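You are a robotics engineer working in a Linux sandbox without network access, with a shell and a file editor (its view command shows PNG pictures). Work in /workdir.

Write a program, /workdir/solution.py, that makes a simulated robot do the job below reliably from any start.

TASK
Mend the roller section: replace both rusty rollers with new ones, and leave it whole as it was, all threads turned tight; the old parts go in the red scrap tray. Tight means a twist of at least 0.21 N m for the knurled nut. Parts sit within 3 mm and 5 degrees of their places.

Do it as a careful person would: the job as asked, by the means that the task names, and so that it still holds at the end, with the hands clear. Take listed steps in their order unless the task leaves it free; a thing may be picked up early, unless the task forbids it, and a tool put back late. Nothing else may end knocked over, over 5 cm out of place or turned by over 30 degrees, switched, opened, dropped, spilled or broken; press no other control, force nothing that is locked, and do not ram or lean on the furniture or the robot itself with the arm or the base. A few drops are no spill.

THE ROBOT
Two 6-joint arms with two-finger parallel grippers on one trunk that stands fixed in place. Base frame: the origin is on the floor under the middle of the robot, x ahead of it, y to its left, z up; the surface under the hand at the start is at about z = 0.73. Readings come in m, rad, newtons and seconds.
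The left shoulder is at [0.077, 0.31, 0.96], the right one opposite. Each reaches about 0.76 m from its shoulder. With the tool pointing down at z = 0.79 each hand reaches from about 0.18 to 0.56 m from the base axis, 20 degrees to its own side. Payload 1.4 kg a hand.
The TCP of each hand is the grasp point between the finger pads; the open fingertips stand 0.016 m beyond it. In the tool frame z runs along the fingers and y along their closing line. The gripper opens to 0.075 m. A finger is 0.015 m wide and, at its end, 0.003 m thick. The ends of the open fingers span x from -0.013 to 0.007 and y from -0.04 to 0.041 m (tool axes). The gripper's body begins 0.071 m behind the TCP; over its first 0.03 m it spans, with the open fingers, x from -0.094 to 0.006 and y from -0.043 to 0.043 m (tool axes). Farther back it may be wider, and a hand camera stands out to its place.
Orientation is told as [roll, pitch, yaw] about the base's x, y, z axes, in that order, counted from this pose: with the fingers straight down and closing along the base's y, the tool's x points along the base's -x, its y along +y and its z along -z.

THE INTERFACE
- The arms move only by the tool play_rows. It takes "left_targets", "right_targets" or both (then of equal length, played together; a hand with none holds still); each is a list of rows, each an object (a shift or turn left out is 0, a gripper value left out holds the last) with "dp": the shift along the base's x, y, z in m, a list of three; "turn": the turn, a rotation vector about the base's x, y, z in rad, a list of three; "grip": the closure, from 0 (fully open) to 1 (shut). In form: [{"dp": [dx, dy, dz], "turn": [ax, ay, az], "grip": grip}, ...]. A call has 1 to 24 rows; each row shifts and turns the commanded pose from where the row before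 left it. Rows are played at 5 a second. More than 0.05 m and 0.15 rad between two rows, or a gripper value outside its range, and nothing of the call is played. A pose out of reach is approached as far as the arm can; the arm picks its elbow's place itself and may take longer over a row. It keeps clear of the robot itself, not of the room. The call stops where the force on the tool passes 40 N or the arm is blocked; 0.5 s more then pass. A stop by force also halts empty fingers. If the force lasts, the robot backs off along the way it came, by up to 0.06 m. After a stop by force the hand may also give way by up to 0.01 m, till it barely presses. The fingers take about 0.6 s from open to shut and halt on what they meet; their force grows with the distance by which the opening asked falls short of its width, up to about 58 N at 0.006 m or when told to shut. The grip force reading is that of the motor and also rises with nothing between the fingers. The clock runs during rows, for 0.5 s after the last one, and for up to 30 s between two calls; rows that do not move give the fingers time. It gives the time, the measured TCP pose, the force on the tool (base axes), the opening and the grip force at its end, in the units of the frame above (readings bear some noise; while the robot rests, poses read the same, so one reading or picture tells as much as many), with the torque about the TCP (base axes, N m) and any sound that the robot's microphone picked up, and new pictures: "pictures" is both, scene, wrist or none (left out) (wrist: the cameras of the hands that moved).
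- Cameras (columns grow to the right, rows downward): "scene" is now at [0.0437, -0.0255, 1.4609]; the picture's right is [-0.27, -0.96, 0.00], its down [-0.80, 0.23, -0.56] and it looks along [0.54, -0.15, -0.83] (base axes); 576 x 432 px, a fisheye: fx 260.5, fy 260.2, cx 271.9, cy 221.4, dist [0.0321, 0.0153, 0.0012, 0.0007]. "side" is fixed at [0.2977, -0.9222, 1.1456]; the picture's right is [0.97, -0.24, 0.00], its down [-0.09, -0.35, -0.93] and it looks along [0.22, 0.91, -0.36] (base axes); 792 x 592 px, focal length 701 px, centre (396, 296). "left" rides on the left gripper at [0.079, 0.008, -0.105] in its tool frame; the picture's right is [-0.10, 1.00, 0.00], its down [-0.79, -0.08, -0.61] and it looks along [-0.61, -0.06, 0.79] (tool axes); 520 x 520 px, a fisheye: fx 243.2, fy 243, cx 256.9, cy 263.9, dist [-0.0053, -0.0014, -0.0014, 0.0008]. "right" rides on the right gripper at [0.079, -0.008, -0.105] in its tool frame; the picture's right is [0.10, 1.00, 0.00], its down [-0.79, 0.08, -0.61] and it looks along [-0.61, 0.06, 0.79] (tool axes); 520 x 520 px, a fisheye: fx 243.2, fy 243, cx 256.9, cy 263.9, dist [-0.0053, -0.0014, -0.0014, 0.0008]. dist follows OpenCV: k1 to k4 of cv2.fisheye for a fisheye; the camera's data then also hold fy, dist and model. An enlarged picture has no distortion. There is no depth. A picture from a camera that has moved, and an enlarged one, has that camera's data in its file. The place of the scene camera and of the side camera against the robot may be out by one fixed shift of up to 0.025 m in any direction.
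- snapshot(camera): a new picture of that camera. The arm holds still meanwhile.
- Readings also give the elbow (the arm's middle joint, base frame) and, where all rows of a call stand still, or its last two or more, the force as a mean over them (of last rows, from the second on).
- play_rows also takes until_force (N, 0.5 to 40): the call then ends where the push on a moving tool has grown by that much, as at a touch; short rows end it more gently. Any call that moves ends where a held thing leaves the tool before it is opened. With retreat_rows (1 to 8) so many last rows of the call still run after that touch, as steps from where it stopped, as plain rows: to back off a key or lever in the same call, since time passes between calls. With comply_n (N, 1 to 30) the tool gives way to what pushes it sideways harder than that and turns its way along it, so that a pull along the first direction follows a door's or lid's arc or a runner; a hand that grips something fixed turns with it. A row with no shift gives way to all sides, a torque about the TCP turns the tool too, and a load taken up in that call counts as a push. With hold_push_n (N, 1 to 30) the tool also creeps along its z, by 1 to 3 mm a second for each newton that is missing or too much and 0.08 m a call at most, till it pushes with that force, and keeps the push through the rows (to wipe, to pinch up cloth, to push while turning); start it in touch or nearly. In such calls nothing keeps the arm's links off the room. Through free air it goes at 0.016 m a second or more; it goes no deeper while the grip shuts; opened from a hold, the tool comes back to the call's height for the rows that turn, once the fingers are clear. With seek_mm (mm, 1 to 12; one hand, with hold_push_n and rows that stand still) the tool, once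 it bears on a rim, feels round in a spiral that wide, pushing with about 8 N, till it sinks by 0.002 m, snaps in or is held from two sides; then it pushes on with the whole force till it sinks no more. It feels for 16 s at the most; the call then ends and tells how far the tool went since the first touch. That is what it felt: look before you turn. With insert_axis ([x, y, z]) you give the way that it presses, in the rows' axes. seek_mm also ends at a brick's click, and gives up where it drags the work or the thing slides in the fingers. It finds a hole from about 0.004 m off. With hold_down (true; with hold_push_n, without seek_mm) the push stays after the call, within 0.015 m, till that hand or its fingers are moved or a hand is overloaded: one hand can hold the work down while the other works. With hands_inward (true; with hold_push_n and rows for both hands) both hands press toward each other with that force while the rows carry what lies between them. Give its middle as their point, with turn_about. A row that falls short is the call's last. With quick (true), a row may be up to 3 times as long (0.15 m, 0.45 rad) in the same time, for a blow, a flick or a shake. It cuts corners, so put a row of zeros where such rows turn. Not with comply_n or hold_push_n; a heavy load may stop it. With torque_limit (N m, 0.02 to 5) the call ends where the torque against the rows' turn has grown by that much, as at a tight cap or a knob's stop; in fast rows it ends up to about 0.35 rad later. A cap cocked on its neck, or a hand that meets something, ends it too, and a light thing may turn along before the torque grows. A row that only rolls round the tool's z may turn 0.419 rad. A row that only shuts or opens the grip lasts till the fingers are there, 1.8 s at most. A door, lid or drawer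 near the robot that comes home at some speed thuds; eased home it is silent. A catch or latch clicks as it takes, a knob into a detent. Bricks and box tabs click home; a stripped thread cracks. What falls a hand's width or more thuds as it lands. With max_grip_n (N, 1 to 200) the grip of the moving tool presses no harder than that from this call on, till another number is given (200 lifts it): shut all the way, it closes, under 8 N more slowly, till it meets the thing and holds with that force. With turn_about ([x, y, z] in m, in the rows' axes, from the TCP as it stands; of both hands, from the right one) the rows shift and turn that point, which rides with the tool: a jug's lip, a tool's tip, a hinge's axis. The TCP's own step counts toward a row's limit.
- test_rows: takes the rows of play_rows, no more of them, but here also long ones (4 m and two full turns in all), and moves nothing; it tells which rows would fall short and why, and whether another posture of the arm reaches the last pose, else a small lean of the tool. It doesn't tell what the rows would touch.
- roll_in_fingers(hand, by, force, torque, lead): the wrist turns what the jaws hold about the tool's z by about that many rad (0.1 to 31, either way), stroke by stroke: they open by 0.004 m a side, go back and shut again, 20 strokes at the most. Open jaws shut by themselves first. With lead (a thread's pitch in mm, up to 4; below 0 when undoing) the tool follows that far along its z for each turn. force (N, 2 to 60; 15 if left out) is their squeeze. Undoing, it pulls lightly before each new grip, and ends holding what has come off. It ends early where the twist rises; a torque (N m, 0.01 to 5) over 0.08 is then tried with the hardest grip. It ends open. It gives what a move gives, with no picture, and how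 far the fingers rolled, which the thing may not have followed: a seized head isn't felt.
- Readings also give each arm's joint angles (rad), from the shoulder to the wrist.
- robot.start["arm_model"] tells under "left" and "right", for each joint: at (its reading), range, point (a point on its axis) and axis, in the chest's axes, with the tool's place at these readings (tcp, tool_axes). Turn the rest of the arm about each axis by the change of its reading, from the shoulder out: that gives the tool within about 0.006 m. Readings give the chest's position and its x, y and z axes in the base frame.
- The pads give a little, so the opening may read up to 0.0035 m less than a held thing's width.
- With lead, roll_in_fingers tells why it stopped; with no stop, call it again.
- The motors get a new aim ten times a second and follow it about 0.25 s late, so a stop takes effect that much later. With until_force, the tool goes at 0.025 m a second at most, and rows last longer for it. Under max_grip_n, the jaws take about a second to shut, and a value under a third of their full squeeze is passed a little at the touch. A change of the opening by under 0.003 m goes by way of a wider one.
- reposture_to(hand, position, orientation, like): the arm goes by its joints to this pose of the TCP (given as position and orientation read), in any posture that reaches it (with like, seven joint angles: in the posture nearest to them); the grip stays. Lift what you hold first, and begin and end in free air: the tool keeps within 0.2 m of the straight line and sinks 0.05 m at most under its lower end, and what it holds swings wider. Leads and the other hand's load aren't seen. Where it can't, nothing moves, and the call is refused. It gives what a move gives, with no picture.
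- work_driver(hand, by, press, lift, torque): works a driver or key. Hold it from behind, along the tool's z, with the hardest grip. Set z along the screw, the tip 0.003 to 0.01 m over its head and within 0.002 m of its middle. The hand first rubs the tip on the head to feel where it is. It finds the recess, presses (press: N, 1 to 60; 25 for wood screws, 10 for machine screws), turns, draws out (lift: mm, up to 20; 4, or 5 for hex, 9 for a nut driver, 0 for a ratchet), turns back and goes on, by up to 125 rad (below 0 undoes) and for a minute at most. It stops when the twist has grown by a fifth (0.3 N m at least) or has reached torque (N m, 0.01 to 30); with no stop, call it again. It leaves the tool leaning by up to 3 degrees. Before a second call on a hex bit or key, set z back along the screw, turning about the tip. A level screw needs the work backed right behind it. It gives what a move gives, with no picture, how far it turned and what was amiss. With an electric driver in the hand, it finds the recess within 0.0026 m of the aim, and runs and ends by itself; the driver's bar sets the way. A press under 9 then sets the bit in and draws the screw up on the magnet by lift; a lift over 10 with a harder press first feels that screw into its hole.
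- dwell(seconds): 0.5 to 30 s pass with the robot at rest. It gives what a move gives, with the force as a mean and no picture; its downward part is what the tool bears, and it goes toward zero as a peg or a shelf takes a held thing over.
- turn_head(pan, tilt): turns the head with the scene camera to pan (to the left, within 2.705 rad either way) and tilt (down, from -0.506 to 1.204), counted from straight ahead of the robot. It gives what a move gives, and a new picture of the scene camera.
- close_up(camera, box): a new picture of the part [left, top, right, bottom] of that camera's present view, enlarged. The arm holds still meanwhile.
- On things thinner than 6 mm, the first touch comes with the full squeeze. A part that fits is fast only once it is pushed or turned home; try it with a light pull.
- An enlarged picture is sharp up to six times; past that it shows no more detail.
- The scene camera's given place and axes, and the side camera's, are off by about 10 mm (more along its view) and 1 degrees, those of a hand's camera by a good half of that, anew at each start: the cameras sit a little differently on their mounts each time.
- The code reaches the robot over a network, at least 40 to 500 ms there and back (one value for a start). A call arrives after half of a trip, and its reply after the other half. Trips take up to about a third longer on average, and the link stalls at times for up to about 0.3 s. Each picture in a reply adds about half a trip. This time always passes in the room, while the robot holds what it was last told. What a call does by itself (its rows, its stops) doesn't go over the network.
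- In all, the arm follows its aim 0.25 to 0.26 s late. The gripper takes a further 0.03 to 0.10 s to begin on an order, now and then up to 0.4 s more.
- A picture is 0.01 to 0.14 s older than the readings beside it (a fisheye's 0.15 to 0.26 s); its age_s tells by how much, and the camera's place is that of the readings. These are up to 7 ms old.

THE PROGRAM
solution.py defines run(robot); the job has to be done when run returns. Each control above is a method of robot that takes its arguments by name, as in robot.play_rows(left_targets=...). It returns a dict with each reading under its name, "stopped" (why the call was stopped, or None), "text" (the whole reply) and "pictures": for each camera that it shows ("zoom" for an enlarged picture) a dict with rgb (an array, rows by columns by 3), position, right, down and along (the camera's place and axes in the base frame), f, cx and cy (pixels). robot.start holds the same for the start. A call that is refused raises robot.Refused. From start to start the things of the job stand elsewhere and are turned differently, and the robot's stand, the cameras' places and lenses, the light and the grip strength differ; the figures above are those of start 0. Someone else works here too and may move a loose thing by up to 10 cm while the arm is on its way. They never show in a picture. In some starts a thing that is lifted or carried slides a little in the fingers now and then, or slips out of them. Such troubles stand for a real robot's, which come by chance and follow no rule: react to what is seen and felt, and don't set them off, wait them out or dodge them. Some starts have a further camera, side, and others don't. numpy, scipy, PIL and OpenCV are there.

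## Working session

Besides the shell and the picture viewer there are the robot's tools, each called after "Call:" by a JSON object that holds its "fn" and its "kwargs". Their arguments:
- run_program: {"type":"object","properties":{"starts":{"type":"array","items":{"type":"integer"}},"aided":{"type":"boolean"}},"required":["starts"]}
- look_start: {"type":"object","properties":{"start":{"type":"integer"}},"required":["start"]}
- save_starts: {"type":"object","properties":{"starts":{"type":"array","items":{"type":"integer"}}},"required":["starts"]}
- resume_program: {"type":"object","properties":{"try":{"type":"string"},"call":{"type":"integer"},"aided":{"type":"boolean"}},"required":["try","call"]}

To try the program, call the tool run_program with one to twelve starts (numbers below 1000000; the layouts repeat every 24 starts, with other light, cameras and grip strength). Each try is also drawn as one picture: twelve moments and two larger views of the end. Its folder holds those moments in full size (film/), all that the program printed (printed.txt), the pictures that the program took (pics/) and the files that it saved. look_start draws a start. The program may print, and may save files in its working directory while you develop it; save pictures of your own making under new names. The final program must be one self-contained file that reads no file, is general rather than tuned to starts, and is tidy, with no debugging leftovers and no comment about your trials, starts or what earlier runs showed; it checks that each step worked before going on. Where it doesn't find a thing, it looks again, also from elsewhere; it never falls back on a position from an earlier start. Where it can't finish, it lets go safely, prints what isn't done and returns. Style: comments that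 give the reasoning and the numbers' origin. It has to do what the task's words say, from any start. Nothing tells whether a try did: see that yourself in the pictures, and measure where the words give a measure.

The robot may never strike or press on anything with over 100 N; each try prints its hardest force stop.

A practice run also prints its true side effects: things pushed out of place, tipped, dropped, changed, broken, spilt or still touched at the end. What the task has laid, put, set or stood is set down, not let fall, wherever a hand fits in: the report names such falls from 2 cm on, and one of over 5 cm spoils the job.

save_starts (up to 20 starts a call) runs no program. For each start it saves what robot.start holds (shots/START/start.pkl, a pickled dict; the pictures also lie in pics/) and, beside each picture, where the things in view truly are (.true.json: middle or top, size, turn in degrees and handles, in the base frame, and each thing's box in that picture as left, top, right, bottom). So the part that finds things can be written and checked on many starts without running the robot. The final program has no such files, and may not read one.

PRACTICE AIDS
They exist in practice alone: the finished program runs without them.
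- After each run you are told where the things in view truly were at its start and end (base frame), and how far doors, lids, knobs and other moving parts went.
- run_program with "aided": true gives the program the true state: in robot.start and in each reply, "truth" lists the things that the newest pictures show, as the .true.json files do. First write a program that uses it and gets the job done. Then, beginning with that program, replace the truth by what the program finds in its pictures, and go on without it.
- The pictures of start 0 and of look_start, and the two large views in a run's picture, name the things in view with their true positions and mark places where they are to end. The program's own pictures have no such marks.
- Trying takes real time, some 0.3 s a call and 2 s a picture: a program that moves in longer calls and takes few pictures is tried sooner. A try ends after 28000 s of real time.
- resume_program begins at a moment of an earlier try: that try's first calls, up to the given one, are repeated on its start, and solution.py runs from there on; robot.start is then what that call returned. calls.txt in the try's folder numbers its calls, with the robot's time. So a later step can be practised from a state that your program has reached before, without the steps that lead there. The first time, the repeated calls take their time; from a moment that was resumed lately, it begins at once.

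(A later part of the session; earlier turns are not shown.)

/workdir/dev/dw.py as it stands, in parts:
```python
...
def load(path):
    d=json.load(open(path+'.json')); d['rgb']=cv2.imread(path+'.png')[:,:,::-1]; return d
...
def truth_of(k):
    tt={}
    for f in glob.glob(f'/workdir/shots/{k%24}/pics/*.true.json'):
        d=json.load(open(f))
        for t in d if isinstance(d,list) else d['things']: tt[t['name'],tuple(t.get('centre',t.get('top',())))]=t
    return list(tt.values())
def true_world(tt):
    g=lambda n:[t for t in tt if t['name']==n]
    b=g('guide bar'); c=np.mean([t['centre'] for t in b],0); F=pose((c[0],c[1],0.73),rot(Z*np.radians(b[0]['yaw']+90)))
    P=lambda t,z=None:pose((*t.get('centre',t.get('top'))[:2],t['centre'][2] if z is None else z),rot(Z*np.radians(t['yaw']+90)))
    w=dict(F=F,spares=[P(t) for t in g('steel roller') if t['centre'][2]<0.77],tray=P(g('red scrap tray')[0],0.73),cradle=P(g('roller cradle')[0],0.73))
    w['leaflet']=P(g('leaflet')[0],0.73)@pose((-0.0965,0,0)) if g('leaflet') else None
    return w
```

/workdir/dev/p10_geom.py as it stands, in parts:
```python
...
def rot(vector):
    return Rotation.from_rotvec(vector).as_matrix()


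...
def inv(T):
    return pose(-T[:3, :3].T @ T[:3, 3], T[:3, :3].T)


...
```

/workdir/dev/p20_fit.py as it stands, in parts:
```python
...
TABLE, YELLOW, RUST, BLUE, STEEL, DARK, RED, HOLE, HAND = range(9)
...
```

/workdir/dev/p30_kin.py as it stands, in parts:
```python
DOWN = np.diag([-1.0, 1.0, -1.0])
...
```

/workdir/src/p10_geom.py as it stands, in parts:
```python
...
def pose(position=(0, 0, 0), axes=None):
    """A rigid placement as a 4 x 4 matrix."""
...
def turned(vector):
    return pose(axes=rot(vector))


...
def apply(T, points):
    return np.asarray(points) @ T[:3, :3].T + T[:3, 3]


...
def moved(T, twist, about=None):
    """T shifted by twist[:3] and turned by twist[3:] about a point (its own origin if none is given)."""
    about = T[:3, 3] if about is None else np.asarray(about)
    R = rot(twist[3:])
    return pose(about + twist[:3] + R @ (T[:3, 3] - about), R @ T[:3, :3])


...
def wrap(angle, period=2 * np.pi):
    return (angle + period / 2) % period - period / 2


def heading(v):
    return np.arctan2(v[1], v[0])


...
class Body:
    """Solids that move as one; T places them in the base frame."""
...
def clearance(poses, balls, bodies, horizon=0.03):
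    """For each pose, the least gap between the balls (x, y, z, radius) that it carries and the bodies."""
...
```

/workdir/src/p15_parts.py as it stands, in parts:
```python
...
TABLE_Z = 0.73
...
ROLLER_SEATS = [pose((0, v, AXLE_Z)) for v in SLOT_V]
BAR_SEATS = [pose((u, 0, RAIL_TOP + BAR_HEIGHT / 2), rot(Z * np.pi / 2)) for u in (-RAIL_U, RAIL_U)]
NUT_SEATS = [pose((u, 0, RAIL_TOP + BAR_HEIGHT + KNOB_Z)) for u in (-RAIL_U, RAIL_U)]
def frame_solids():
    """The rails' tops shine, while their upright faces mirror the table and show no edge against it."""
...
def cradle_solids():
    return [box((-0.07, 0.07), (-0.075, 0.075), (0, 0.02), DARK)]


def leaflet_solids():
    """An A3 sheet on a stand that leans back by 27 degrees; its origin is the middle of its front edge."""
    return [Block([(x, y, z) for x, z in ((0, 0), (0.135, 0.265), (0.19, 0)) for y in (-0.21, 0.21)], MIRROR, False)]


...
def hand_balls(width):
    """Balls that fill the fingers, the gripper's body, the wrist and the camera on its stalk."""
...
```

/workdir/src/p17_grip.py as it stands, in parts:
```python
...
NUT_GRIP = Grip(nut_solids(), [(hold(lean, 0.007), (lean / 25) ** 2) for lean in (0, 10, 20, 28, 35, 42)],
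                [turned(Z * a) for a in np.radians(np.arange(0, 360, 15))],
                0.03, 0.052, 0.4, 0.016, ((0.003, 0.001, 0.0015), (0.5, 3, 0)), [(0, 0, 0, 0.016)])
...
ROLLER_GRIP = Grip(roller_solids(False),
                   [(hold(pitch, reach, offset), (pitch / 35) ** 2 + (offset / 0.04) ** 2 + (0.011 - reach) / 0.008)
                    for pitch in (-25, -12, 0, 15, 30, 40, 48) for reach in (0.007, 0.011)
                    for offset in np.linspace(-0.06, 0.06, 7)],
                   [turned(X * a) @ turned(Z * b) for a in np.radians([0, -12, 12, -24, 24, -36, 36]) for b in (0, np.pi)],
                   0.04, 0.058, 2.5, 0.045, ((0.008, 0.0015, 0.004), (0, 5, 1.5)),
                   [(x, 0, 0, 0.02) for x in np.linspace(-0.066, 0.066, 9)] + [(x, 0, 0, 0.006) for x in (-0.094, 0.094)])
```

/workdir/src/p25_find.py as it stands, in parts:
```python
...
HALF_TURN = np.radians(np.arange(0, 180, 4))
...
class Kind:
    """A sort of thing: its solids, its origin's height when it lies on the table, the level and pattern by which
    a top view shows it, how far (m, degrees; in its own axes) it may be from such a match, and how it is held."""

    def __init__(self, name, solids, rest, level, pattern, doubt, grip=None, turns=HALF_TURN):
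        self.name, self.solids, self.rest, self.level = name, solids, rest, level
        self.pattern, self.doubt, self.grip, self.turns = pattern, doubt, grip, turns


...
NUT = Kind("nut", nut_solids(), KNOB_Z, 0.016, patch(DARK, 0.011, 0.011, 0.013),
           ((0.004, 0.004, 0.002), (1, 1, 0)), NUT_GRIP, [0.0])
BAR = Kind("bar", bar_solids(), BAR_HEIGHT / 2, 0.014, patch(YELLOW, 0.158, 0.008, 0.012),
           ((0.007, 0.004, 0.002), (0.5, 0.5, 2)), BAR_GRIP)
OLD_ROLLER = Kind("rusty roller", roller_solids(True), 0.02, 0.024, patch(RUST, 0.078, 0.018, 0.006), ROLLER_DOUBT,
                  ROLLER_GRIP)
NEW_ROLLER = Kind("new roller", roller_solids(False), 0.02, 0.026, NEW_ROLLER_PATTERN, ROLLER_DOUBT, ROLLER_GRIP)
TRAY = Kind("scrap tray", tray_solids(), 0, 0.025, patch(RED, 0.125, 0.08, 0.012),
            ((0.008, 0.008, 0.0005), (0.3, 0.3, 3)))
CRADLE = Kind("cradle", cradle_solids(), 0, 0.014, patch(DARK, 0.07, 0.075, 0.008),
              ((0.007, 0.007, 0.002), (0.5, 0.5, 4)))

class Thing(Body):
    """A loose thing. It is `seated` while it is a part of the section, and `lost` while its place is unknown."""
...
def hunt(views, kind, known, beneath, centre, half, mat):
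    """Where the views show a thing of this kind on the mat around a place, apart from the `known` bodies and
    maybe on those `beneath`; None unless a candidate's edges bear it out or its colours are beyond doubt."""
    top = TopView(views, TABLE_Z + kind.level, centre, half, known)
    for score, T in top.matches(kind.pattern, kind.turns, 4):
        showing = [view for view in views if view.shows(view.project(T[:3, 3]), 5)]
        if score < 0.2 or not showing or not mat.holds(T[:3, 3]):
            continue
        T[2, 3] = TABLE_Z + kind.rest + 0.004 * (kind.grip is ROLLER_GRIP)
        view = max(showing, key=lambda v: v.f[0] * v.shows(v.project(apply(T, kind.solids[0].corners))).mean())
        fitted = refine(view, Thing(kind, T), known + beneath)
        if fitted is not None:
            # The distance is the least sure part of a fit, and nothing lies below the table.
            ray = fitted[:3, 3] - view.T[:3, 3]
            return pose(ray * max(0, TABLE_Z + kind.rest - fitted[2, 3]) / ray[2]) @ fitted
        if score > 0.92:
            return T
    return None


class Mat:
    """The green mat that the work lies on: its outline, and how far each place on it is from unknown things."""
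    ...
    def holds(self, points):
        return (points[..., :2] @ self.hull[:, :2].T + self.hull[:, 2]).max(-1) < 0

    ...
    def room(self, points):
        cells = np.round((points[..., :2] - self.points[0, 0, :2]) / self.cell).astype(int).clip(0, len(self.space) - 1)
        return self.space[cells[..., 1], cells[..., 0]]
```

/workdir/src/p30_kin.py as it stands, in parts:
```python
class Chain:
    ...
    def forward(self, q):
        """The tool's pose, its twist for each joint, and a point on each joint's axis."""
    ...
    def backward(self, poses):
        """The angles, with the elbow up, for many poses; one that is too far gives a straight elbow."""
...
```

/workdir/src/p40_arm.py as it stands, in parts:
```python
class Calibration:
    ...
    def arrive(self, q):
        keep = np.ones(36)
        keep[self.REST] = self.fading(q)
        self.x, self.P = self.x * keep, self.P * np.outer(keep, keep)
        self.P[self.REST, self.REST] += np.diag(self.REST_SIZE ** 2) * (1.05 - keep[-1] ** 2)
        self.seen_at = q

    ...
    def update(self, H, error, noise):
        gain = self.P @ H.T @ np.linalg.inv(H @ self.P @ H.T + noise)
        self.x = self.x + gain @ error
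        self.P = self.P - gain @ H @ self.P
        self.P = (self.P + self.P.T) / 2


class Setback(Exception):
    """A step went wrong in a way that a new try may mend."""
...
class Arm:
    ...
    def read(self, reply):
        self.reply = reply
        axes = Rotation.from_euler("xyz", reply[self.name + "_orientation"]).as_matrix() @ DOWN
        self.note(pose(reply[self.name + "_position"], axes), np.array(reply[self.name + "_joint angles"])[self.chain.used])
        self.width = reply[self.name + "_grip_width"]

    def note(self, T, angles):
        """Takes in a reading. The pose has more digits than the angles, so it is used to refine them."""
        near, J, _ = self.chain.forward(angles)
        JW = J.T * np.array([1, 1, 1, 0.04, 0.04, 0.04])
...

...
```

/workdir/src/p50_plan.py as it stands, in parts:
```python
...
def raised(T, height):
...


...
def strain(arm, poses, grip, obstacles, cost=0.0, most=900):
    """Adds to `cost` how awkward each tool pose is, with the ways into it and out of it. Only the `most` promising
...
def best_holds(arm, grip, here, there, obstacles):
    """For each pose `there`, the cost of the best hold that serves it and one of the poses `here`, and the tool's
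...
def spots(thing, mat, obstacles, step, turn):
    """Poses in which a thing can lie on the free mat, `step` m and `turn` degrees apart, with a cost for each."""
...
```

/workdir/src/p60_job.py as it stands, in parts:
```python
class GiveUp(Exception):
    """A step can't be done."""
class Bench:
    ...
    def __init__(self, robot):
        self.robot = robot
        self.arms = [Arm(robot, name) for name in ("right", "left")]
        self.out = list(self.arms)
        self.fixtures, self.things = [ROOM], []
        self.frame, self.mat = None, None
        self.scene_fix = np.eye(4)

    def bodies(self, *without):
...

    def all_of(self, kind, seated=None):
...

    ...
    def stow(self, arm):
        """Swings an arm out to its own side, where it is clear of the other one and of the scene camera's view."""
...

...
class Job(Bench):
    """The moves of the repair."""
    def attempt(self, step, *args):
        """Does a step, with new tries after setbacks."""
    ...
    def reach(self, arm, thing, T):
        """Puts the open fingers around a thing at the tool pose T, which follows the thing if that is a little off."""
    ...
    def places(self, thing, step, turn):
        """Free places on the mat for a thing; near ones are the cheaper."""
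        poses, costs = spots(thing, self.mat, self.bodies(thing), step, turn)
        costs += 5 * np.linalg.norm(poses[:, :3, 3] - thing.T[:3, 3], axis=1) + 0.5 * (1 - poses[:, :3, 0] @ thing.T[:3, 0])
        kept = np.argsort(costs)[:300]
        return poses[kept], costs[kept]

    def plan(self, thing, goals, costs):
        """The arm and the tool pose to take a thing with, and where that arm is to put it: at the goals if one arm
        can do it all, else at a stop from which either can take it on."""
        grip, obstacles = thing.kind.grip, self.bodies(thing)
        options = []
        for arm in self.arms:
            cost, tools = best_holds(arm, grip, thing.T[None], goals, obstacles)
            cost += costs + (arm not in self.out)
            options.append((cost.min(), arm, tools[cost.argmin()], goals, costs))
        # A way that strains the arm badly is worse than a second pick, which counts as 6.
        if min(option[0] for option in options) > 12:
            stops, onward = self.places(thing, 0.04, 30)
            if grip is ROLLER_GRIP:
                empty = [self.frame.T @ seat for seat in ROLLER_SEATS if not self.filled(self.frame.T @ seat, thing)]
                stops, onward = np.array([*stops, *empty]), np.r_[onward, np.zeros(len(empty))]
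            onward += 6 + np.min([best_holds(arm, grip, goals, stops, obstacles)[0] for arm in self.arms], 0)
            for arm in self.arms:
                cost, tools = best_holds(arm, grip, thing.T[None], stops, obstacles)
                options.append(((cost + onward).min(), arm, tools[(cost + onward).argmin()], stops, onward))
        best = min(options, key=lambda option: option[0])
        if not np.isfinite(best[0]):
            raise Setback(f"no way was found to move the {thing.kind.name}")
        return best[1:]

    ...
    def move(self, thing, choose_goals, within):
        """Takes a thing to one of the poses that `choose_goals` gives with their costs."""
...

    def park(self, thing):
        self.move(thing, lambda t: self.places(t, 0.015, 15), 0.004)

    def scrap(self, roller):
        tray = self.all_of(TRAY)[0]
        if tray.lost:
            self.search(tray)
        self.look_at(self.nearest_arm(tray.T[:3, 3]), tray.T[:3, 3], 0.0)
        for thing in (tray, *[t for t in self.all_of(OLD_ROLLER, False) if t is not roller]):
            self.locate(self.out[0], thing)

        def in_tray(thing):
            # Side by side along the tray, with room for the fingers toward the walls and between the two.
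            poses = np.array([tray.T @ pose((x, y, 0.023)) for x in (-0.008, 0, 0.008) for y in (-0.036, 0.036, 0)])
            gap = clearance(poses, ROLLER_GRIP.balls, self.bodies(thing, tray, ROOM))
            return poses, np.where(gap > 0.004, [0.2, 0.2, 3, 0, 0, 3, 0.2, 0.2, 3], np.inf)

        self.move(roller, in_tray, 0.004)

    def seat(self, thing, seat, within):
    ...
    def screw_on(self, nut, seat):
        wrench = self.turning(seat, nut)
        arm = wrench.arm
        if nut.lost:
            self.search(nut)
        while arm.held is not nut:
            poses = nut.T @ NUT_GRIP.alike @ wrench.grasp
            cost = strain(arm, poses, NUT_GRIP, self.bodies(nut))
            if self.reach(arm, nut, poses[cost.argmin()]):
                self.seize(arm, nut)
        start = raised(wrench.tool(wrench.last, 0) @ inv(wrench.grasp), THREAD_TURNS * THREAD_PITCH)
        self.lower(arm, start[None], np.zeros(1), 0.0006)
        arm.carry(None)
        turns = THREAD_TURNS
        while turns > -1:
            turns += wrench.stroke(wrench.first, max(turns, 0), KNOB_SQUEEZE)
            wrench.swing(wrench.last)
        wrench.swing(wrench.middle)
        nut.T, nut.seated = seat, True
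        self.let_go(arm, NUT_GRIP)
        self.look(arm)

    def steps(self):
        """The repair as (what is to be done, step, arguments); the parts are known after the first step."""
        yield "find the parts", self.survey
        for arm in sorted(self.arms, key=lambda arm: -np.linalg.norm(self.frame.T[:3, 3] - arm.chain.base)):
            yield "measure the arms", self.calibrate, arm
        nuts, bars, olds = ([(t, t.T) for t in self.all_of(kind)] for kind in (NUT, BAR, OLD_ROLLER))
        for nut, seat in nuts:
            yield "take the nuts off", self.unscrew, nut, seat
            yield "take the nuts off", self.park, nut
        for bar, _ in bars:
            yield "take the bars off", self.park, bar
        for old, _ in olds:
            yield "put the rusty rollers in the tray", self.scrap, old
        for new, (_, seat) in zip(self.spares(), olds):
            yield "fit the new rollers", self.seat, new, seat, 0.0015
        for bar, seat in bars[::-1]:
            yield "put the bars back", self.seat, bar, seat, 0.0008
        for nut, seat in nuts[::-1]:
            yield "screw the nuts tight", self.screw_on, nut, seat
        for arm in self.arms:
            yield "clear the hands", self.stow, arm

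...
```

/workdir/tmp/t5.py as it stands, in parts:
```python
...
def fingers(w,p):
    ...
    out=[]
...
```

```bash
cd /workdir; python3 - <<'E'
p='/workdir/src/p25_find.py'; s=open(p).read()
s=s.replace('''        T[2, 3] = TABLE_Z + kind.rest + 0.004 * (kind.grip is ROLLER_GRIP)
''','''        beds = [b.kind.bed for b in beneath if np.all(np.abs(apply(inv(b.T), T[:3, 3])[:2]) < b.high[:2] - 0.01)]
        T[2, 3] = TABLE_Z + kind.rest + max(beds, default=0) * (kind.grip is not None)
''')
s=s.replace('''and nothing lies below the table.
            ray = fitted[:3, 3] - view.T[:3, 3]
            return pose(ray * max(0, TABLE_Z + kind.rest - fitted[2, 3]) / ray[2]) @ fitted''','''and nothing sinks into what it lies on.
            ray = fitted[:3, 3] - view.T[:3, 3]
            return pose(ray * max(0, T[2, 3] - fitted[2, 3]) / ray[2]) @ fitted''')
s=s.replace('''a top view shows it, how far (m, degrees; in its own axes) it may be from such a match, and how it is held."""''','''a top view shows it, how far (m, degrees; in its own axes) it may be from such a match, and how it is held or
    by how much its `bed` raises what lies in it."""''')
s=s.replace("doubt, grip=None, turns=HALF_TURN):","doubt, grip=None, turns=HALF_TURN, bed=0.0):").replace("self.grip, self.turns = pattern, doubt, grip, turns","self.grip, self.turns, self.bed = pattern, doubt, grip, turns, bed")
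s=s.replace("(0.3, 0.3, 3)))","(0.3, 0.3, 3)), bed=0.003)").replace("(0.5, 0.5, 4)))","(0.5, 0.5, 4)), bed=0.008)")
open(p,'w').write(s)
p='/workdir/src/p15_parts.py'; s=open(p).read()
s=s.replace("(-0.075, 0.075), (0, 0.02), DARK)","(-0.075, 0.075), (0, 0.018), DARK)")
open(p,'w').write(s)
p='/workdir/src/p17_grip.py'; s=open(p).read()
s=s.replace("for reach in (0.007, 0.011)","for reach in (0.0065, 0.011)")
open(p,'w').write(s)
E
cat > dev/mock.py <<'E'
# kinematic stand-in for the robot, to test the planning only
exec(open('/workdir/dev/dw.py').read())
class Mock:
    def __init__(s,k):
        s.start=pickle.load(open(f'/workdir/shots/{k%24}/start.pkl','rb')); s.t=0; s.job=None; s.state={}; s.low=[]; s.calls=0
    def play_rows(s,quick=False,**k):
        n='left' if 'left_targets' in k else 'right'; arm=[a for a in s.job.arms if a.name==n][0]; rows=k[n+'_targets']; c=arm.chain
        T,w=s.state.get(n,(c.forward(c.at)[0],0.075)); Ts=[]; rep={'stopped':None}
        for r in rows:
            T=moved(T,np.r_[r['dp'],r['turn']]); Ts.append(T)
            if 'grip' in r: w=0.075*(1-r['grip'])
        s.t+=0.2*len(rows)+0.8; s.calls+=1
        q=c.backward(np.array(Ts))
        if c.room(q).min()<-0.012: print('   LIMIT',c.room(q).min(0))
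        near=[t for t in s.job.things if t.kind.grip and not t.lost and clearance(T[None],np.array([[-0.003,0,0.005,0]]),[t])[0]<0.002]
        if arm.held: near=[arm.held]
        if near: w=max(w,near[0].kind.grip.size-0.001)
        g=clearance(np.array(Ts),hand_balls(w),s.job.bodies(*near)).min()
        if g<0.001: print('   HAND TOUCH %.1f'%(g*1e3),s.tag)
        s.state[n]=T,w; e=Rotation.from_matrix(T[:3,:3]@DOWN).as_euler('xyz')
        rep.update({n+'_position':T[:3,3],n+'_orientation':e,n+'_joint angles':np.insert(q[-1],2,0),n+'_grip_width':w})
        return rep
class MJob(Job):
    def survey(s):
        w=s.w; F=w['F']
        if F[:2,0]@F[:2,3]<0: F=F@turned(Z*np.pi)
        s.frame=Body(frame_solids(),F); s.fixtures.append(s.frame)
        lf=w['leaflet']
        if lf is None or lf[:2,0]@F[:2,0]<0 or True: lf=F@pose(s.lf[:2]+(0,),rot(Z*np.radians(s.lf[2])))
        s.fixtures.append(Body(leaflet_solids(),lf))
        s.things=[Thing(OLD_ROLLER if i%2 else NEW_ROLLER,F@x,True) for i,x in enumerate(ROLLER_SEATS)]+[Thing(k,F@x,True) for k,xs in ((BAR,BAR_SEATS),(NUT,NUT_SEATS)) for x in xs]
        s.things+=[Thing(TRAY,w['tray']),Thing(CRADLE,w['cradle'])]+[Thing(NEW_ROLLER,T) for T in w['spares']]
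        m=Mat.__new__(Mat); m.cell=0.7/160; st=np.arange(-0.7,0.7,m.cell); m.points=np.stack(np.broadcast_arrays(0.45+st,0.08+st[:,None],TABLE_Z),-1)
        L=apply(inv(F),m.points); free=(L[...,0]>-0.25)&(L[...,0]<0.3)&(L[...,1]>-0.55)&(L[...,1]<0.55)
        m.space=cv2.distanceTransform(free.astype(np.uint8),cv2.DIST_L2,5)*m.cell; s.mat=m
        for a in s.arms: s.stow(a)
    def look(s,arm,mount=False):
        arm.cal.arrive(arm.q); s.robot.t+=0.5; s.pics+=1
        class V: placed=True
        return V
    def locate(s,arm,t): s.look(arm)
    def check_grasp(s,arm): s.look(arm)
    def plan(s,thing,goals,costs):
        r=Job.plan(s,thing,goals,costs); H=inv(thing.T)@r[1]
        s.note+=' %s[%s off%.0f p%.0f t%.0f%s]'%(thing.kind.name[:3],r[0].name[0],H[0,3]*1e3,np.degrees(np.arcsin(r[1][:3,2]@thing.T[:3,0])),np.degrees(np.arcsin(r[1][2,1])),'' if r[2] is goals else ' VIA')
        return r
    def turning(s,seat,nut):
        w=Job.turning(s,seat,nut); s.note+=' turn[%s lean%.0f win%.0f]'%(w.arm.name[0],np.degrees(np.arccos(-w.grasp[2,2])),np.degrees(w.last-w.first)); return w
    def recover(s): print('   SETBACK',sys.exc_info()[1],s.robot.tag); Job.recover(s)
LF={4:(.183,.005,9),5:(.231,-.095,3),6:(.222,-.028,3),16:(.192,.115,3),18:(.185,-.055,-3),20:(.217,.02,0),21:(.24,-.007,0)}
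def trial(k,jit=0):
    r=Mock(k); j=MJob(r); r.job=j; j.w=true_world(truth_of(k)); j.note=''; j.pics=0
    if k in LF: j.lf=LF[k]
    elif j.w['leaflet'] is not None:
        F=j.w['F']; F=F if F[:2,0]@F[:2,3]>0 else F@turned(Z*np.pi); A=inv(F)@j.w['leaflet']; j.lf=(A[0,3],A[1,3],np.degrees(wrap(heading(A[:3,0]),np.pi)))
    else: j.lf=(0.18,0,0)
    for a in j.arms: a.lead[:]=0; a.cal.x[:]=0; a.STIFFNESS=a.STIFFNESS*1e6; a.LATE=a.LATE*0
    t=time.time()
    for task,*step in j.steps():
        r.tag=task
        try: j.attempt(*step)
        except GiveUp as e: print('   GIVEUP',task,e); break
        if step[0]==j.park: A=inv(j.frame.T)@step[1].T; j.note+='(%.0f,%.0f,%.0f)'%(*A[:2,3]*1e3,np.degrees(wrap(heading(A[:3,0]),np.pi)))
    print(k,'robot %.0fs calls %d pics %d cpu %.0fs'%(r.t,r.calls,j.pics,time.time()-t),j.note,flush=True)
if __name__=='__main__':
    for k in map(int,sys.argv[1:]): trial(k)
E
python3 dev/mock.py 1 0
```

```text
   HAND TOUCH -1.0 take the nuts off
   HAND TOUCH -0.7 take the nuts off
   HAND TOUCH 0.8 take the bars off
   HAND TOUCH 0.9 take the bars off
   HAND TOUCH 0.9 take the bars off
   HAND TOUCH 0.8 take the bars off
   HAND TOUCH 0.6 take the bars off
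   HAND TOUCH 0.4 take the bars off
1 robot 799s calls 230 pics 59 cpu 10s  turn[r lean0 win240](-172,30,69) turn[r lean0 win230](156,-36,-81) bar[r off-3 p0 t0](-54,-207,0) bar[r off-3 p0 t0](155,-246,-90) rus[r off-3 p0 t0] rus[r off-3 p0 t0] new[l off-5 p15 t0] new[l off3 p-0 t-12] bar[r off-1 p-12 t0] bar[r off-1 p-12 t0] turn[r lean0 win230] turn[r lean0 win240]
   HAND TOUCH -0.6 take the nuts off
   HAND TOUCH -0.5 take the nuts off
   HAND TOUCH 0.9 take the bars off
   HAND TOUCH 0.9 take the bars off
   HAND TOUCH 0.9 take the bars off
   HAND TOUCH 0.6 take the bars off
   SETBACK the bar did not get to its place put the bars back
   SETBACK the bar did not get to its place put the bars back
   SETBACK the bar did not get to its place put the bars back
   SETBACK the bar did not get to its place put the bars back
   SETBACK the bar did not get to its place put the bars back
   SETBACK the bar did not get to its place put the bars back
   SETBACK the bar did not get to its place put the bars back
   SETBACK the bar did not get to its place put the bars back
   GIVEUP put the bars back the bar did not get to its place
0 robot 2216s calls 893 pics 363 cpu 87s  turn[r lean0 win230](-168,-5,87) turn[r lean28 win100](-167,87,87) bar[r off-3 p0 t0](-207,-202,-90) bar[r off-9 p25 t-8](-181,310,-90) rus[r off-5 p15 t0] rus[r off-5 p15 t12] new[l off-5 p30 t0] new[l off-23 p0 t0] bar[l off-3 p25 t0 VIA] bar[l off-3 p25 t0 VIA] bar[l off-3 p25 t0 VIA] bar[l off-3 p25 t0 VIA] bar[l off-3 p25 t0 VIA] bar[l off-3 p25 t0 VIA] bar[l off-3 p25 t0 VIA] bar[l off-3 p25 t0 VIA] bar[l off-3 p25 t0 VIA] bar[l off-3 p25 t0 VIA] bar[l off-3 p25 t0 VIA] bar[l off-3 p25 t0 VIA] bar[l off-3 p25 t0 VIA] bar[l off-3 p25 t0 VIA] bar[l off-3 p25 t0 VIA] bar[l off-3 p25 t0 VIA] bar[l off-3 p25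 t0 VIA] bar[l off-3 p25 t0 VIA] bar[l off-3 p25 t0 VIA] bar[l off-3 p25 t0 VIA] bar[l off-3 p25 t0 VIA] bar[l off-3 p25 t0 VIA] bar[l off-3 p25 t0 VIA] bar[l off-3 p25 t0 VIA] bar[l off-3 p25 t0 VIA] bar[l off-3 p25 t0 VIA] bar[l off-3 p25 t0 VIA] bar[l off-3 p25 t0 VIA] bar[l off-3 p25 t0 VIA] bar[l off-3 p25 t0 VIA] bar[l off-3 p25 t0 VIA] bar[l off-3 p25 t0 VIA] bar[l off-3 p25 t0 VIA] bar[l off-3 p25 t0 VIA] bar[l off-3 p25 t0 VIA] bar[l off-3 p25 t0 VIA] bar[l off-3 p25 t0 VIA] bar[l off-3 p25 t0 VIA] bar[l off-3 p25 t0 VIA] bar[l off-3 p25 t0 VIA] bar[l off-3 p25 t0 VIA] bar[l off-3 p25 t0 VIA] bar[l off-3 p25 t0 VIA] bar[l off-3 p25 t0 VIA] bar[l off-3 p25 t0 VIA] bar[l off-3 p25 t0 VIA] bar[l off-3 p25 t0 VIA] bar[l off-3 p25 t0 VIA] bar[l off-3 p25 t0 VIA] bar[l off-3 p25 t0 VIA] bar[l off-3 p25 t0 VIA] bar[l off-3 p25 t0 VIA] bar[l off-3 p25 t0 VIA] bar[l off-3 p25 t0 VIA] bar[l off-3 p25 t0 VIA] bar[l off-3 p25 t0 VIA] bar[l off-3 p25 t0 VIA] bar[l off-3 p25 t0 VIA] bar[l off-3 p25 t0 VIA] bar[l off-3 p25 t0 VIA] bar[l off-3 p25 t0 VIA] bar[l off-3 p25 t0 VIA] bar[l off-3 p25 t0 VIA] bar[l off-3 p25 t0 VIA] bar[l off-3 p25 t0 VIA] bar[l off-3 p25 t0 VIA] bar[l off-3 p25 t0 VIA] bar[l off-3 p25 t0 VIA] bar[l off-3 p25 t0 VIA] bar[l off-3 p25 t0 VIA] bar[l off-3 p25 t0 VIA] bar[l off-3 p25 t0 VIA] bar[l off-3 p25 t0 VIA] bar[l off-3 p25 t0 VIA] bar[l off-3 p25 t0 VIA] bar[l off-3 p25 t0 VIA] bar[l off-3 p25 t0 VIA] bar[l off-3 p25 t0 VIA] bar[l off-3 p25 t0 VIA] bar[l off-3 p25 t0 VIA]
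```

```bash
cd /workdir; python3 - <<'E'
p='/workdir/src/p60_job.py'; s=open(p).read()
s=s.replace('''        grip, obstacles = thing.kind.grip, self.bodies(thing)
        options = []
''','''        grip, obstacles = thing.kind.grip, self.bodies(thing)
        thing.T = raised(thing.T, max(0, TABLE_Z + thing.kind.rest - thing.T[2, 3]))
        options = []
''')
s=s.replace('''        poses, costs = spots(thing, self.mat, self.bodies(thing), step, turn)
''','''        kept_free = [body for owner, body in self.reserved.items() if owner is not thing]
        poses, costs = spots(thing, self.mat, self.bodies(thing) + kept_free, step, turn)
''')
s=s.replace('''    def park(self, thing):
        self.move(thing, lambda t: self.places(t, 0.015, 15), 0.004)
''','''    def reserve(self, thing):
        """Keeps a place free for a long thing, lest small ones are parked in the middle of it."""
        poses, costs = self.places(thing, 0.015, 15)
        others = self.bodies(thing, *self.all_of(NUT))
        costs += np.min([best_holds(arm, thing.kind.grip, thing.T[None], poses, others)[0] for arm in self.arms], 0)
        self.reserved[thing] = thing.at(poses[costs.argmin()])

    def park(self, thing):
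        self.move(thing, lambda t: self.places(t, 0.015, 15), 0.004)
        self.reserved.pop(thing, None)
''')
s=s.replace('''        self.fixtures, self.things = [ROOM], []
''','''        self.fixtures, self.things, self.reserved = [ROOM], [], {}
''')
s=s.replace('''        for nut, seat in nuts:
            yield "take the nuts off", self.unscrew''','''        for bar, _ in bars[::-1]:
            yield "find room for the bars", self.reserve, bar
        for nut, seat in nuts:
            yield "take the nuts off", self.unscrew''')
open(p,'w').write(s)
p='/workdir/dev/mock.py'; s=open(p).read()
s=s.replace("if g<0.001: print","if g<-0.0015: print")
s=s.replace("    def locate(s,arm,t): s.look(arm)","""    def locate(s,arm,t): s.look(arm)
    def lower(s,arm,*a):
        g=Job.lower(s,arm,*a)
        if g is not None: arm.held.T=g
        return g
    def attempt(s,step,*a):
        try: return step(*a)
        except Setback as e: raise GiveUp(e)""")
s=s.replace("j.note,flush","j.note[:520],flush")
open(p,'w').write(s)
E
(python3 dev/mock.py 0 2 4 6 8 10 12 14 16 18 20 22 > /tmp/m0.txt 2>&1 &); python3 dev/mock.py 1 3 5 7 9 11 13 15 17 19 21 23 > /tmp/m1.txt 2>&1; sleep 20; cat /tmp/m0.txt /tmp/m1.txt | uniq -c | sed 's/off//g; s/ t-\?0\]/]/g; s/ p-\?0\]/]/g; s/lean//g; s/^ *1 //' | cut -c1-420
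```

```text
0 robot 953s calls 277 pics 59 cpu 24s  turn[r 0 win230](-154,-189,12) turn[r 28 win100](-102,218,72) bar[r -3](-207,-5,-90) bar[r -9 p25 t-8](-154,21,-90) rus[r -5 p15] rus[r -5 p15 t12] new[l -5 p30] new[l -23] bar[r -9 p25 t-8] bar[r -3] turn[r 28 win100] turn[r 0 win230]
   GIVEUP screw the nuts tight the fingers lost the nut
2 robot 597s calls 178 pics 53 cpu 26s  turn[r 0 win240](-157,-186,12) turn[r 20 win110](158,-278,-6) bar[r -3](-209,-2,-90) bar[r -9 p25 t-4](-144,24,-90) rus[r -3 p0 t12] rus[r -5 p15 t12] new[l -4 p15] new[l 4 p-15] bar[r -9 p25 t-4] bar[r -3] turn[r 20 win110]
   HAND TOUCH -2.3 put the bars back
4 robot 1027s calls 308 pics 62 cpu 21s  turn[r 0 win230](-112,-204,-73) turn[r 35 win80](58,-204,-5) bar[r -3](-217,-7,-90) bar[r -0 p12 t16](-165,-34,-90) rus[r -5 p15] rus[r -25 p15 t12] new[r -29 p48 t12] new[r 24 p-15] bar[r -0 p12 t16] bar[r -3] turn[r 35 win80] turn[r 0 win230]
   GIVEUP screw the nuts tight the fingers lost the nut
6 robot 577s calls 167 pics 53 cpu 23s  turn[r 0 win240](-157,-202,6) turn[r 20 win160](158,-84,14) bar[r -3](-209,8,-90) bar[r -6 p12 t-4](-144,8,-90) rus[r -3 p0 t12] rus[r -5 p15 t12] new[r 5 p-30] new[l -43] bar[r -6 p12 t-4] bar[r -3] turn[r 20 win160]
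8 robot 771s calls 223 pics 59 cpu 23s  turn[r 0 win240](-159,-204,-57) turn[r 0 win230](64,-204,60) bar[r -3](-159,19,-90) bar[r -5 p12](143,-21,-90) rus[r -3] rus[r -3 p0 t12] new[l -24 p15] new[l -42 p-12] bar[r -5 p12] bar[r -3] turn[r 0 win230] turn[r 0 win240]
   GIVEUP put the rusty rollers in the tray the rusty roller did not get to its place
10 robot 597s calls 194 pics 71 cpu 47s  turn[l 0 win240](-152,-55,65) turn[l 10 win230](98,270,14) bar[l 3](117,400,-60) bar[l 5 p-12](-208,-110,-90) rus[l -28 p40] rus[l -3 p0 t0 VIA] rus[l -3 p-0 t-12 VIA] rus[l -3 p0 t0 VIA] rus[l -3 p0 t0 VIA] rus[l -3 p0 t0 VIA] rus[l -3 p0 t0 VIA] rus[l -3 p0 t0 VIA] rus[l -3 p0 t0 VIA] rus[l -3 p0 t0 VIA] rus[l -3 p0 t0 VIA]
12 robot 936s calls 263 pics 59 cpu 24s  turn[l 0 win230](-170,223,-20) turn[l 28 win110](93,315,9) bar[l 5 p-12](-209,0,-90) bar[l 9 p-25 t4](-144,-13,-90) rus[r -3 p0 t12] rus[r -25 p15 t12] new[l -23] new[l -4 p15] bar[l 9 p-25 t4] bar[l 3] turn[l 28 win110] turn[l 0 win230]
   GIVEUP screw the nuts tight the fingers lost the nut
14 robot 549s calls 157 pics 53 cpu 20s  turn[r 0 win240](-67,-202,-4) turn[r 10 win230](156,-254,-9) bar[r -3](-172,-18,-90) bar[r -5 p12](143,-44,-90) rus[r -3] rus[r -3 p0 t12] new[l -3] new[l -3] bar[r -5 p12] bar[r -3] turn[r 10 win230]
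16 robot 998s calls 279 pics 61 cpu 28s  turn[r 0 win230](-154,-186,17) turn[r 35 win100](174,-173,1) bar[r -5 p12](-207,-2,-90) bar[r -10 p25 t-12](-154,24,-90) rus[r -5 p15] rus[r -25 p15 t12] new[l -43] new[l -3] bar[r -10 p25 t-12] bar[r -5 p12] turn[r 35 win100] turn[r 0 win230]
18 robot 998s calls 279 pics 61 cpu 30s  turn[r 0 win230](-115,-212,62) turn[r 35 win100](-49,208,46) bar[r -5 p12](-207,-2,-90) bar[r -10 p25 t-12](-154,11,-90) rus[r -5 p15] rus[r -25 p15 t12] new[l 24 p-15] new[l -5 p30] bar[r -10 p25 t-12] bar[r -5 p12] turn[r 35 win100] turn[r 0 win230]
   HAND TOUCH -11.8 screw the nuts tight
   GIVEUP screw the nuts tight the fingers lost the nut
20 robot 550s calls 160 pics 53 cpu 20s  turn[r 0 win240](-157,-7,89) turn[r 10 win220](-78,229,53) bar[r -1 p-12](-209,-112,-90) bar[r -6 p12 t-4](145,-86,-90) rus[r -3] rus[r -3 p0 t12] new[l -25 p30] new[l -3] bar[r -6 p12 t-4] bar[r -1 p-12] turn[r 10 win220]
1 robot 766s calls 222 pics 59 cpu 24s  turn[r 0 win240](-120,226,-6) turn[r 0 win230](64,-207,54) bar[r -1 p-12](-172,3,-90) bar[r -5 p12](143,-10,-90) rus[r -3] rus[r -3] new[l -5 p15] new[l 3 p-0 t-12] bar[r -5 p12] bar[r -1 p-12] turn[r 0 win230] turn[r 0 win240]
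3 robot 966s calls 280 pics 60 cpu 24s  turn[r 0 win230](-154,-189,12) turn[r 28 win100](148,-267,-3) bar[r -3](-207,-5,-90) bar[r -9 p25 t-8](-154,21,-90) rus[r -5 p15] rus[r -5 p15 t12] new[l -45 p30] new[l -4 p15] bar[r -9 p25 t-8] bar[r -3] turn[r 28 win100] turn[r 0 win230]
   HAND TOUCH -7.6 screw the nuts tight
   GIVEUP screw the nuts tight the fingers lost the nut
5 robot 649s calls 196 pics 57 cpu 20s  turn[r 0 win240](-167,253,-27) turn[r 20 win120](56,-207,-18) bar[r -3](-207,16,-90) bar[r 0 p12 t4](-154,-49,-90) rus[r -5 p15] rus[r -5 p15] new[l 4 p-15 t0 VIA] new[r 4 p-15] new[l -23] bar[r 0 p12 t4] bar[r -3] turn[r 20 win120]
   GIVEUP screw the nuts tight the fingers lost the nut
7 robot 566s calls 164 pics 53 cpu 23s  turn[r 0 win240](156,-278,-88) turn[r 10 win220](143,-121,21) bar[r -3](-54,-212,-0) bar[r -5 p12](-159,11,-90) rus[r -3 p0 t12] rus[r -3 p0 t12] new[l -3] new[l 3] bar[l 8 p-25] bar[r -3] turn[r 10 win220]
9 robot 941s calls 266 pics 60 cpu 28s  turn[l 0 win230](-144,236,-20) turn[l 28 win110](-52,223,-66) bar[l 5 p-12](-209,0,-90) bar[l 9 p-25 t4](-144,-13,-90) rus[r -3 p0 t12] rus[r -25 p15 t12] new[l 4 p-15] new[l -3] bar[l 9 p-25 t4] bar[l 3] turn[l 28 win110] turn[l 0 win230]
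   GIVEUP screw the nuts tight the fingers lost the nut
11 robot 585s calls 169 pics 53 cpu 22s  turn[r 0 win240](-91,-202,-69) turn[r 20 win160](158,-281,-1) bar[r -3](-209,8,-90) bar[r -6 p12 t-4](-144,-5,-90) rus[r -3 p0 t12] rus[r -5 p15 t12] new[l -24 p15] new[l -23] bar[r -6 p12 t-4] bar[r -3] turn[r 20 win160]
13 robot 937s calls 257 pics 59 cpu 28s  turn[r 0 win240](-157,-29,-78) turn[r 28 win130](171,-291,4) bar[r -3](-209,-147,-90) bar[r -9 p25 t-4](93,-212,-0) rus[r -3 p0 t12] rus[r -5 p15 t12] new[r -4 p15] new[l -3] bar[r -9 p25 t-4] bar[r -3] turn[r 28 win130] turn[r 0 win240]
15 robot 916s calls 251 pics 60 cpu 24s  turn[r 0 win240](-104,-212,72) turn[r 28 win130](171,-278,4) bar[r -3](-209,-2,-90) bar[r -9 p25 t-4](-144,11,-90) rus[r -3 p0 t12] rus[r -5 p15 t12] new[l 4 p-15] new[l 23] bar[r -9 p25 t-4] bar[r -3] turn[r 28 win130] turn[r 0 win240]
   HAND TOUCH -6.2 screw the nuts tight
   GIVEUP screw the nuts tight the fingers lost the nut
17 robot 546s calls 159 pics 53 cpu 19s  turn[r 0 win240](-157,-191,14) turn[r 10 win220](53,-204,23) bar[r -3](-209,19,-90) bar[r -5 p12](-144,19,-90) rus[r -3] rus[r -3 p0 t12] new[l -25 p30] new[l -23] bar[r -5 p12] bar[r -3] turn[r 10 win220]
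   HAND TOUCH -1.7 take the nuts 
19 robot 770s calls 223 pics 59 cpu 24s  turn[r 0 win240](-94,229,-42) turn[r 0 win230](64,-204,60) bar[r -3](-172,19,-90) bar[r -5 p12](156,-34,-90) rus[r -3] rus[r -3 p0 t12] new[l -23] new[l -43 p0 t12] bar[r -5 p12] bar[r -3] turn[r 0 win230] turn[r 0 win240]
   GIVEUP put the rusty rollers in the tray no way was found to move the rusty roller
21 robot 426s calls 114 pics 31 cpu 20s  turn[l 0 win230](-74,216,-6) turn[l 20 win150](167,67,-28) bar[l 5 p-12](-213,2,-90) bar[l 8 p-25](-148,-7,-90) rus[r -49 p48 t12]
   GIVEUP screw the nuts tight the fingers lost the nut
23 robot 570s calls 165 pics 53 cpu 24s  turn[r 0 win240](-157,-202,6) turn[r 20 win160](158,-281,-1) bar[r -3](-209,8,-90) bar[r -6 p12 t-4](-144,8,-90) rus[r -3 p0 t12] rus[r -5 p15 t12] new[l 24 p-15] new[l -16 p-15] bar[r -6 p12 t-4] bar[r -3] turn[r 20 win160]
```

```bash
cd /workdir; python3 - <<'E'
p='/workdir/src/p60_job.py'; s=open(p).read()
a=s.index('        def in_tray(thing):'); b=s.index('        self.move(roller, in_tray')
s=s[:a]+'''        def in_tray(thing):
            # Along a side of the tray is best, since that leaves room for the other roller and the fingers.
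            x, y, yaw = np.meshgrid((-0.013, 0, 0.013), np.linspace(-0.04, 0.04, 7), (-0.15, 0, 0.15))
            poses = np.array([tray.T @ pose((*place, 0.0235), rot(Z * a)) for *place, a in zip(x.flat, y.flat, yaw.flat)])
            free = clearance(raised(poses, 0.004), ROLLER_GRIP.balls, self.bodies(thing, ROOM)) > 0.003
            return poses[free], (20 * np.abs(x) + 150 * (0.04 - np.abs(y)) + 8 * np.abs(yaw)).ravel()[free]

'''+s[b:]
s=s.replace('''            if self.reach(arm, nut, poses[cost.argmin()]):''','''            nut.T = nut.T @ NUT_GRIP.alike[cost.argmin()]
            if self.reach(arm, nut, nut.T @ wrench.grasp):''')
s=s.replace('''        self.lower(arm, start[None], np.zeros(1), 0.0006)
''','''        if self.lower(arm, start[None], np.zeros(1), 0.0006) is None:
            raise Setback("the nut can't be brought over its stud")
''')
s=s.replace('''            poses = nut.T @ NUT_GRIP.alike @ wrench.grasp
            cost = strain(arm, poses, NUT_GRIP, self.bodies(nut))
''','''            cost = strain(arm, nut.T @ NUT_GRIP.alike @ wrench.grasp, NUT_GRIP, self.bodies(nut))
''')
open(p,'w').write(s)
p='/workdir/src/p17_grip.py'; s=open(p).read()
s=s.replace("0.04, 0.058, 2.5","0.04, 0.052, 2.5").replace("np.linspace(-0.06, 0.06, 7)]","np.linspace(-0.066, 0.066, 7)]")
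open(p,'w').write(s)
E
(python3 dev/mock.py 2 6 10 14 20 > /tmp/m0.txt 2>&1 &); python3 dev/mock.py 21 5 7 17 4 > /tmp/m1.txt 2>&1; sleep 15; cat /tmp/m0.txt /tmp/m1.txt | uniq -c | sed 's/off//g; s/ t-\?0\]/]/g; s/ p-\?0\]/]/g; s/lean//g; s/^ *1 //' | cut -c1-420
```

```text
   GIVEUP screw the nuts tight the nut can't be brought over its stud
2 robot 594s calls 177 pics 53 cpu 27s  turn[r 0 win240](-157,-186,12) turn[r 20 win110](158,-278,-6) bar[r -3](-209,-2,-90) bar[r -9 p25 t-4](-144,24,-90) rus[r -3 p0 t12] rus[r -5 p15 t12] new[l -4 p15] new[l 4 p-15] bar[r -9 p25 t-4] bar[r -3] turn[r 20 win110]
   GIVEUP screw the nuts tight the nut can't be brought over its stud
6 robot 572s calls 166 pics 53 cpu 28s  turn[r 0 win240](-157,-202,6) turn[r 20 win160](158,-84,14) bar[r -3](-209,8,-90) bar[r -6 p12 t-4](-144,8,-90) rus[r -3 p0 t12] rus[r -3 p0 t12] new[r 27 p-15 t12] new[l -47] bar[r -6 p12 t-4] bar[r -3] turn[r 20 win160]
   GIVEUP put the rusty rollers in the tray no way was found to move the rusty roller
10 robot 377s calls 103 pics 31 cpu 18s  turn[l 0 win240](-152,-55,65) turn[l 10 win230](98,270,14) bar[l 3](117,400,-60) bar[l 5 p-12](-208,-110,-90) rus[l -5 p15]
   GIVEUP screw the nuts tight the nut can't be brought over its stud
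14 robot 547s calls 156 pics 53 cpu 31s  turn[r 0 win240](-67,-202,-4) turn[r 10 win230](156,-254,-9) bar[r -3](-172,-18,-90) bar[r -5 p12](143,-44,-90) rus[r -3] rus[r -3 p0 t12] new[l -3] new[l -3] bar[r -5 p12] bar[r -3] turn[r 10 win230]
   GIVEUP screw the nuts tight the nut can't be brought over its stud
20 robot 546s calls 159 pics 53 cpu 22s  turn[r 0 win240](-157,-7,89) turn[r 10 win220](-78,229,53) bar[r -1 p-12](-209,-112,-90) bar[r -6 p12 t-4](145,-86,-90) rus[r -3] rus[r -3 p0 t12] new[l -26 p15 t-12] new[l -3] bar[r -6 p12 t-4] bar[r -1 p-12] turn[r 10 win220]
   GIVEUP put the rusty rollers in the tray no way was found to move the rusty roller
21 robot 428s calls 115 pics 31 cpu 24s  turn[l 0 win230](-74,216,-6) turn[l 20 win150](167,67,-28) bar[l 5 p-12](-213,2,-90) bar[l 8 p-25](-148,-7,-90) rus[r -53 p48 t12]
   GIVEUP screw the nuts tight the nut can't be brought over its stud
5 robot 603s calls 181 pics 53 cpu 24s  turn[r 0 win240](-167,253,-27) turn[r 20 win120](56,-207,-18) bar[r -3](-207,16,-90) bar[r 0 p12 t4](-154,-49,-90) rus[r -3 p0 t12] rus[r -5 p15] new[l 51 p-30] new[l -25] bar[r 0 p12 t4] bar[r -3] turn[r 20 win120]
   GIVEUP screw the nuts tight the nut can't be brought over its stud
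7 robot 562s calls 163 pics 53 cpu 25s  turn[r 0 win240](156,-278,-88) turn[r 10 win220](143,-121,21) bar[r -3](-54,-212,-0) bar[r -5 p12](-159,11,-90) rus[r -3] rus[r -3 p0 t12] new[l -3] new[l 3] bar[l 8 p-25] bar[r -3] turn[r 10 win220]
   GIVEUP screw the nuts tight the nut can't be brought over its stud
17 robot 542s calls 158 pics 53 cpu 30s  turn[r 0 win240](-157,-191,14) turn[r 10 win220](53,-204,23) bar[r -3](-209,19,-90) bar[r -5 p12](-144,19,-90) rus[r -3] rus[r -3 p0 t12] new[l -26 p15] new[l -25] bar[r -5 p12] bar[r -3] turn[r 10 win220]
   HAND TOUCH -2.3 put the bars back
4 robot 1025s calls 307 pics 62 cpu 24s  turn[r 0 win230](-112,-204,-73) turn[r 35 win80](58,-204,-5) bar[r -3](-217,-7,-90) bar[r -0 p12 t16](-165,-34,-90) rus[r -5 p15] rus[r -5 p15 t12] new[r -31 p48 t12] new[r 26 p-15] bar[r -0 p12 t16] bar[r -3] turn[r 35 win80] turn[r 0 win230]
```

```bash
cd /workdir; cat > /tmp/t.py <<'E'
__name__='x'
exec(open('/workdir/dev/mock.py').read())
for k in (10,21):
    r=Mock(k); j=MJob(r); r.job=j; j.w=true_world(truth_of(k)); j.note=''; j.pics=0; j.lf=(0.22,-0.02,3); r.tag=''
    for a in j.arms: a.lead[:]=0; a.cal.x[:]=0
    j.survey(); tray=j.all_of(TRAY)[0]; T=tray.T
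    if T[:3,0]@j.frame.T[:3,0]<0: T=T@turned(Z*np.pi)
    for arm in j.arms:
        print(k,arm.name)
        for x,yaw in ((-0.013,0),(0,0),(-0.013,-0.15),(-0.013,0.15)):
            out=[]
            for y in np.linspace(-0.04,0.04,7):
                g=T@pose((x,y,0.0235),rot(Z*yaw)); G=ROLLER_GRIP
                c=strain(arm,(g@G.alike)[None]@G.holds[:,None],G,j.bodies(),G.costs[:,None]+np.zeros(14),14); out.append(c.min())
            print(x,yaw,np.array(out))
E
python3 /tmp/t.py
```

```text
10 right
-0.013 0 [  inf  6.02  5.58  5.35  5.21  5.62 12.52]
0 0 [ inf 7.65 6.82 6.48 6.24 6.12  inf]
-0.013 -0.15 [ inf  inf 6.22 5.72 5.44 6.33  inf]
-0.013 0.15 [ inf  inf 8.35 6.63 6.21 5.99 6.81]
10 left
-0.013 0 [4.62 4.28 4.19 3.16 2.51 3.32  inf]
0 0 [5.26 4.54 4.33 3.38 2.72 3.47  inf]
-0.013 -0.15 [4.29 3.55 3.11 2.53 2.21 3.23  inf]
-0.013 0.15 [ inf 3.89 3.08 2.9  2.89 2.41 5.94]
21 right
-0.013 0 [ inf  inf 5.49 5.09 4.93 5.22  inf]
0 0 [ inf 9.24 8.73 7.38 5.56 6.06  inf]
-0.013 -0.15 [ inf 5.66 5.17 4.97 4.79 6.45  inf]
-0.013 0.15 [ inf  inf  inf 8.41 6.12 5.74  inf]
21 left
-0.013 0 [inf inf inf inf inf inf inf]
0 0 [inf inf inf inf inf inf inf]
-0.013 -0.15 [inf inf inf inf inf inf inf]
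-0.013 0.15 [inf inf inf inf inf inf inf]
```

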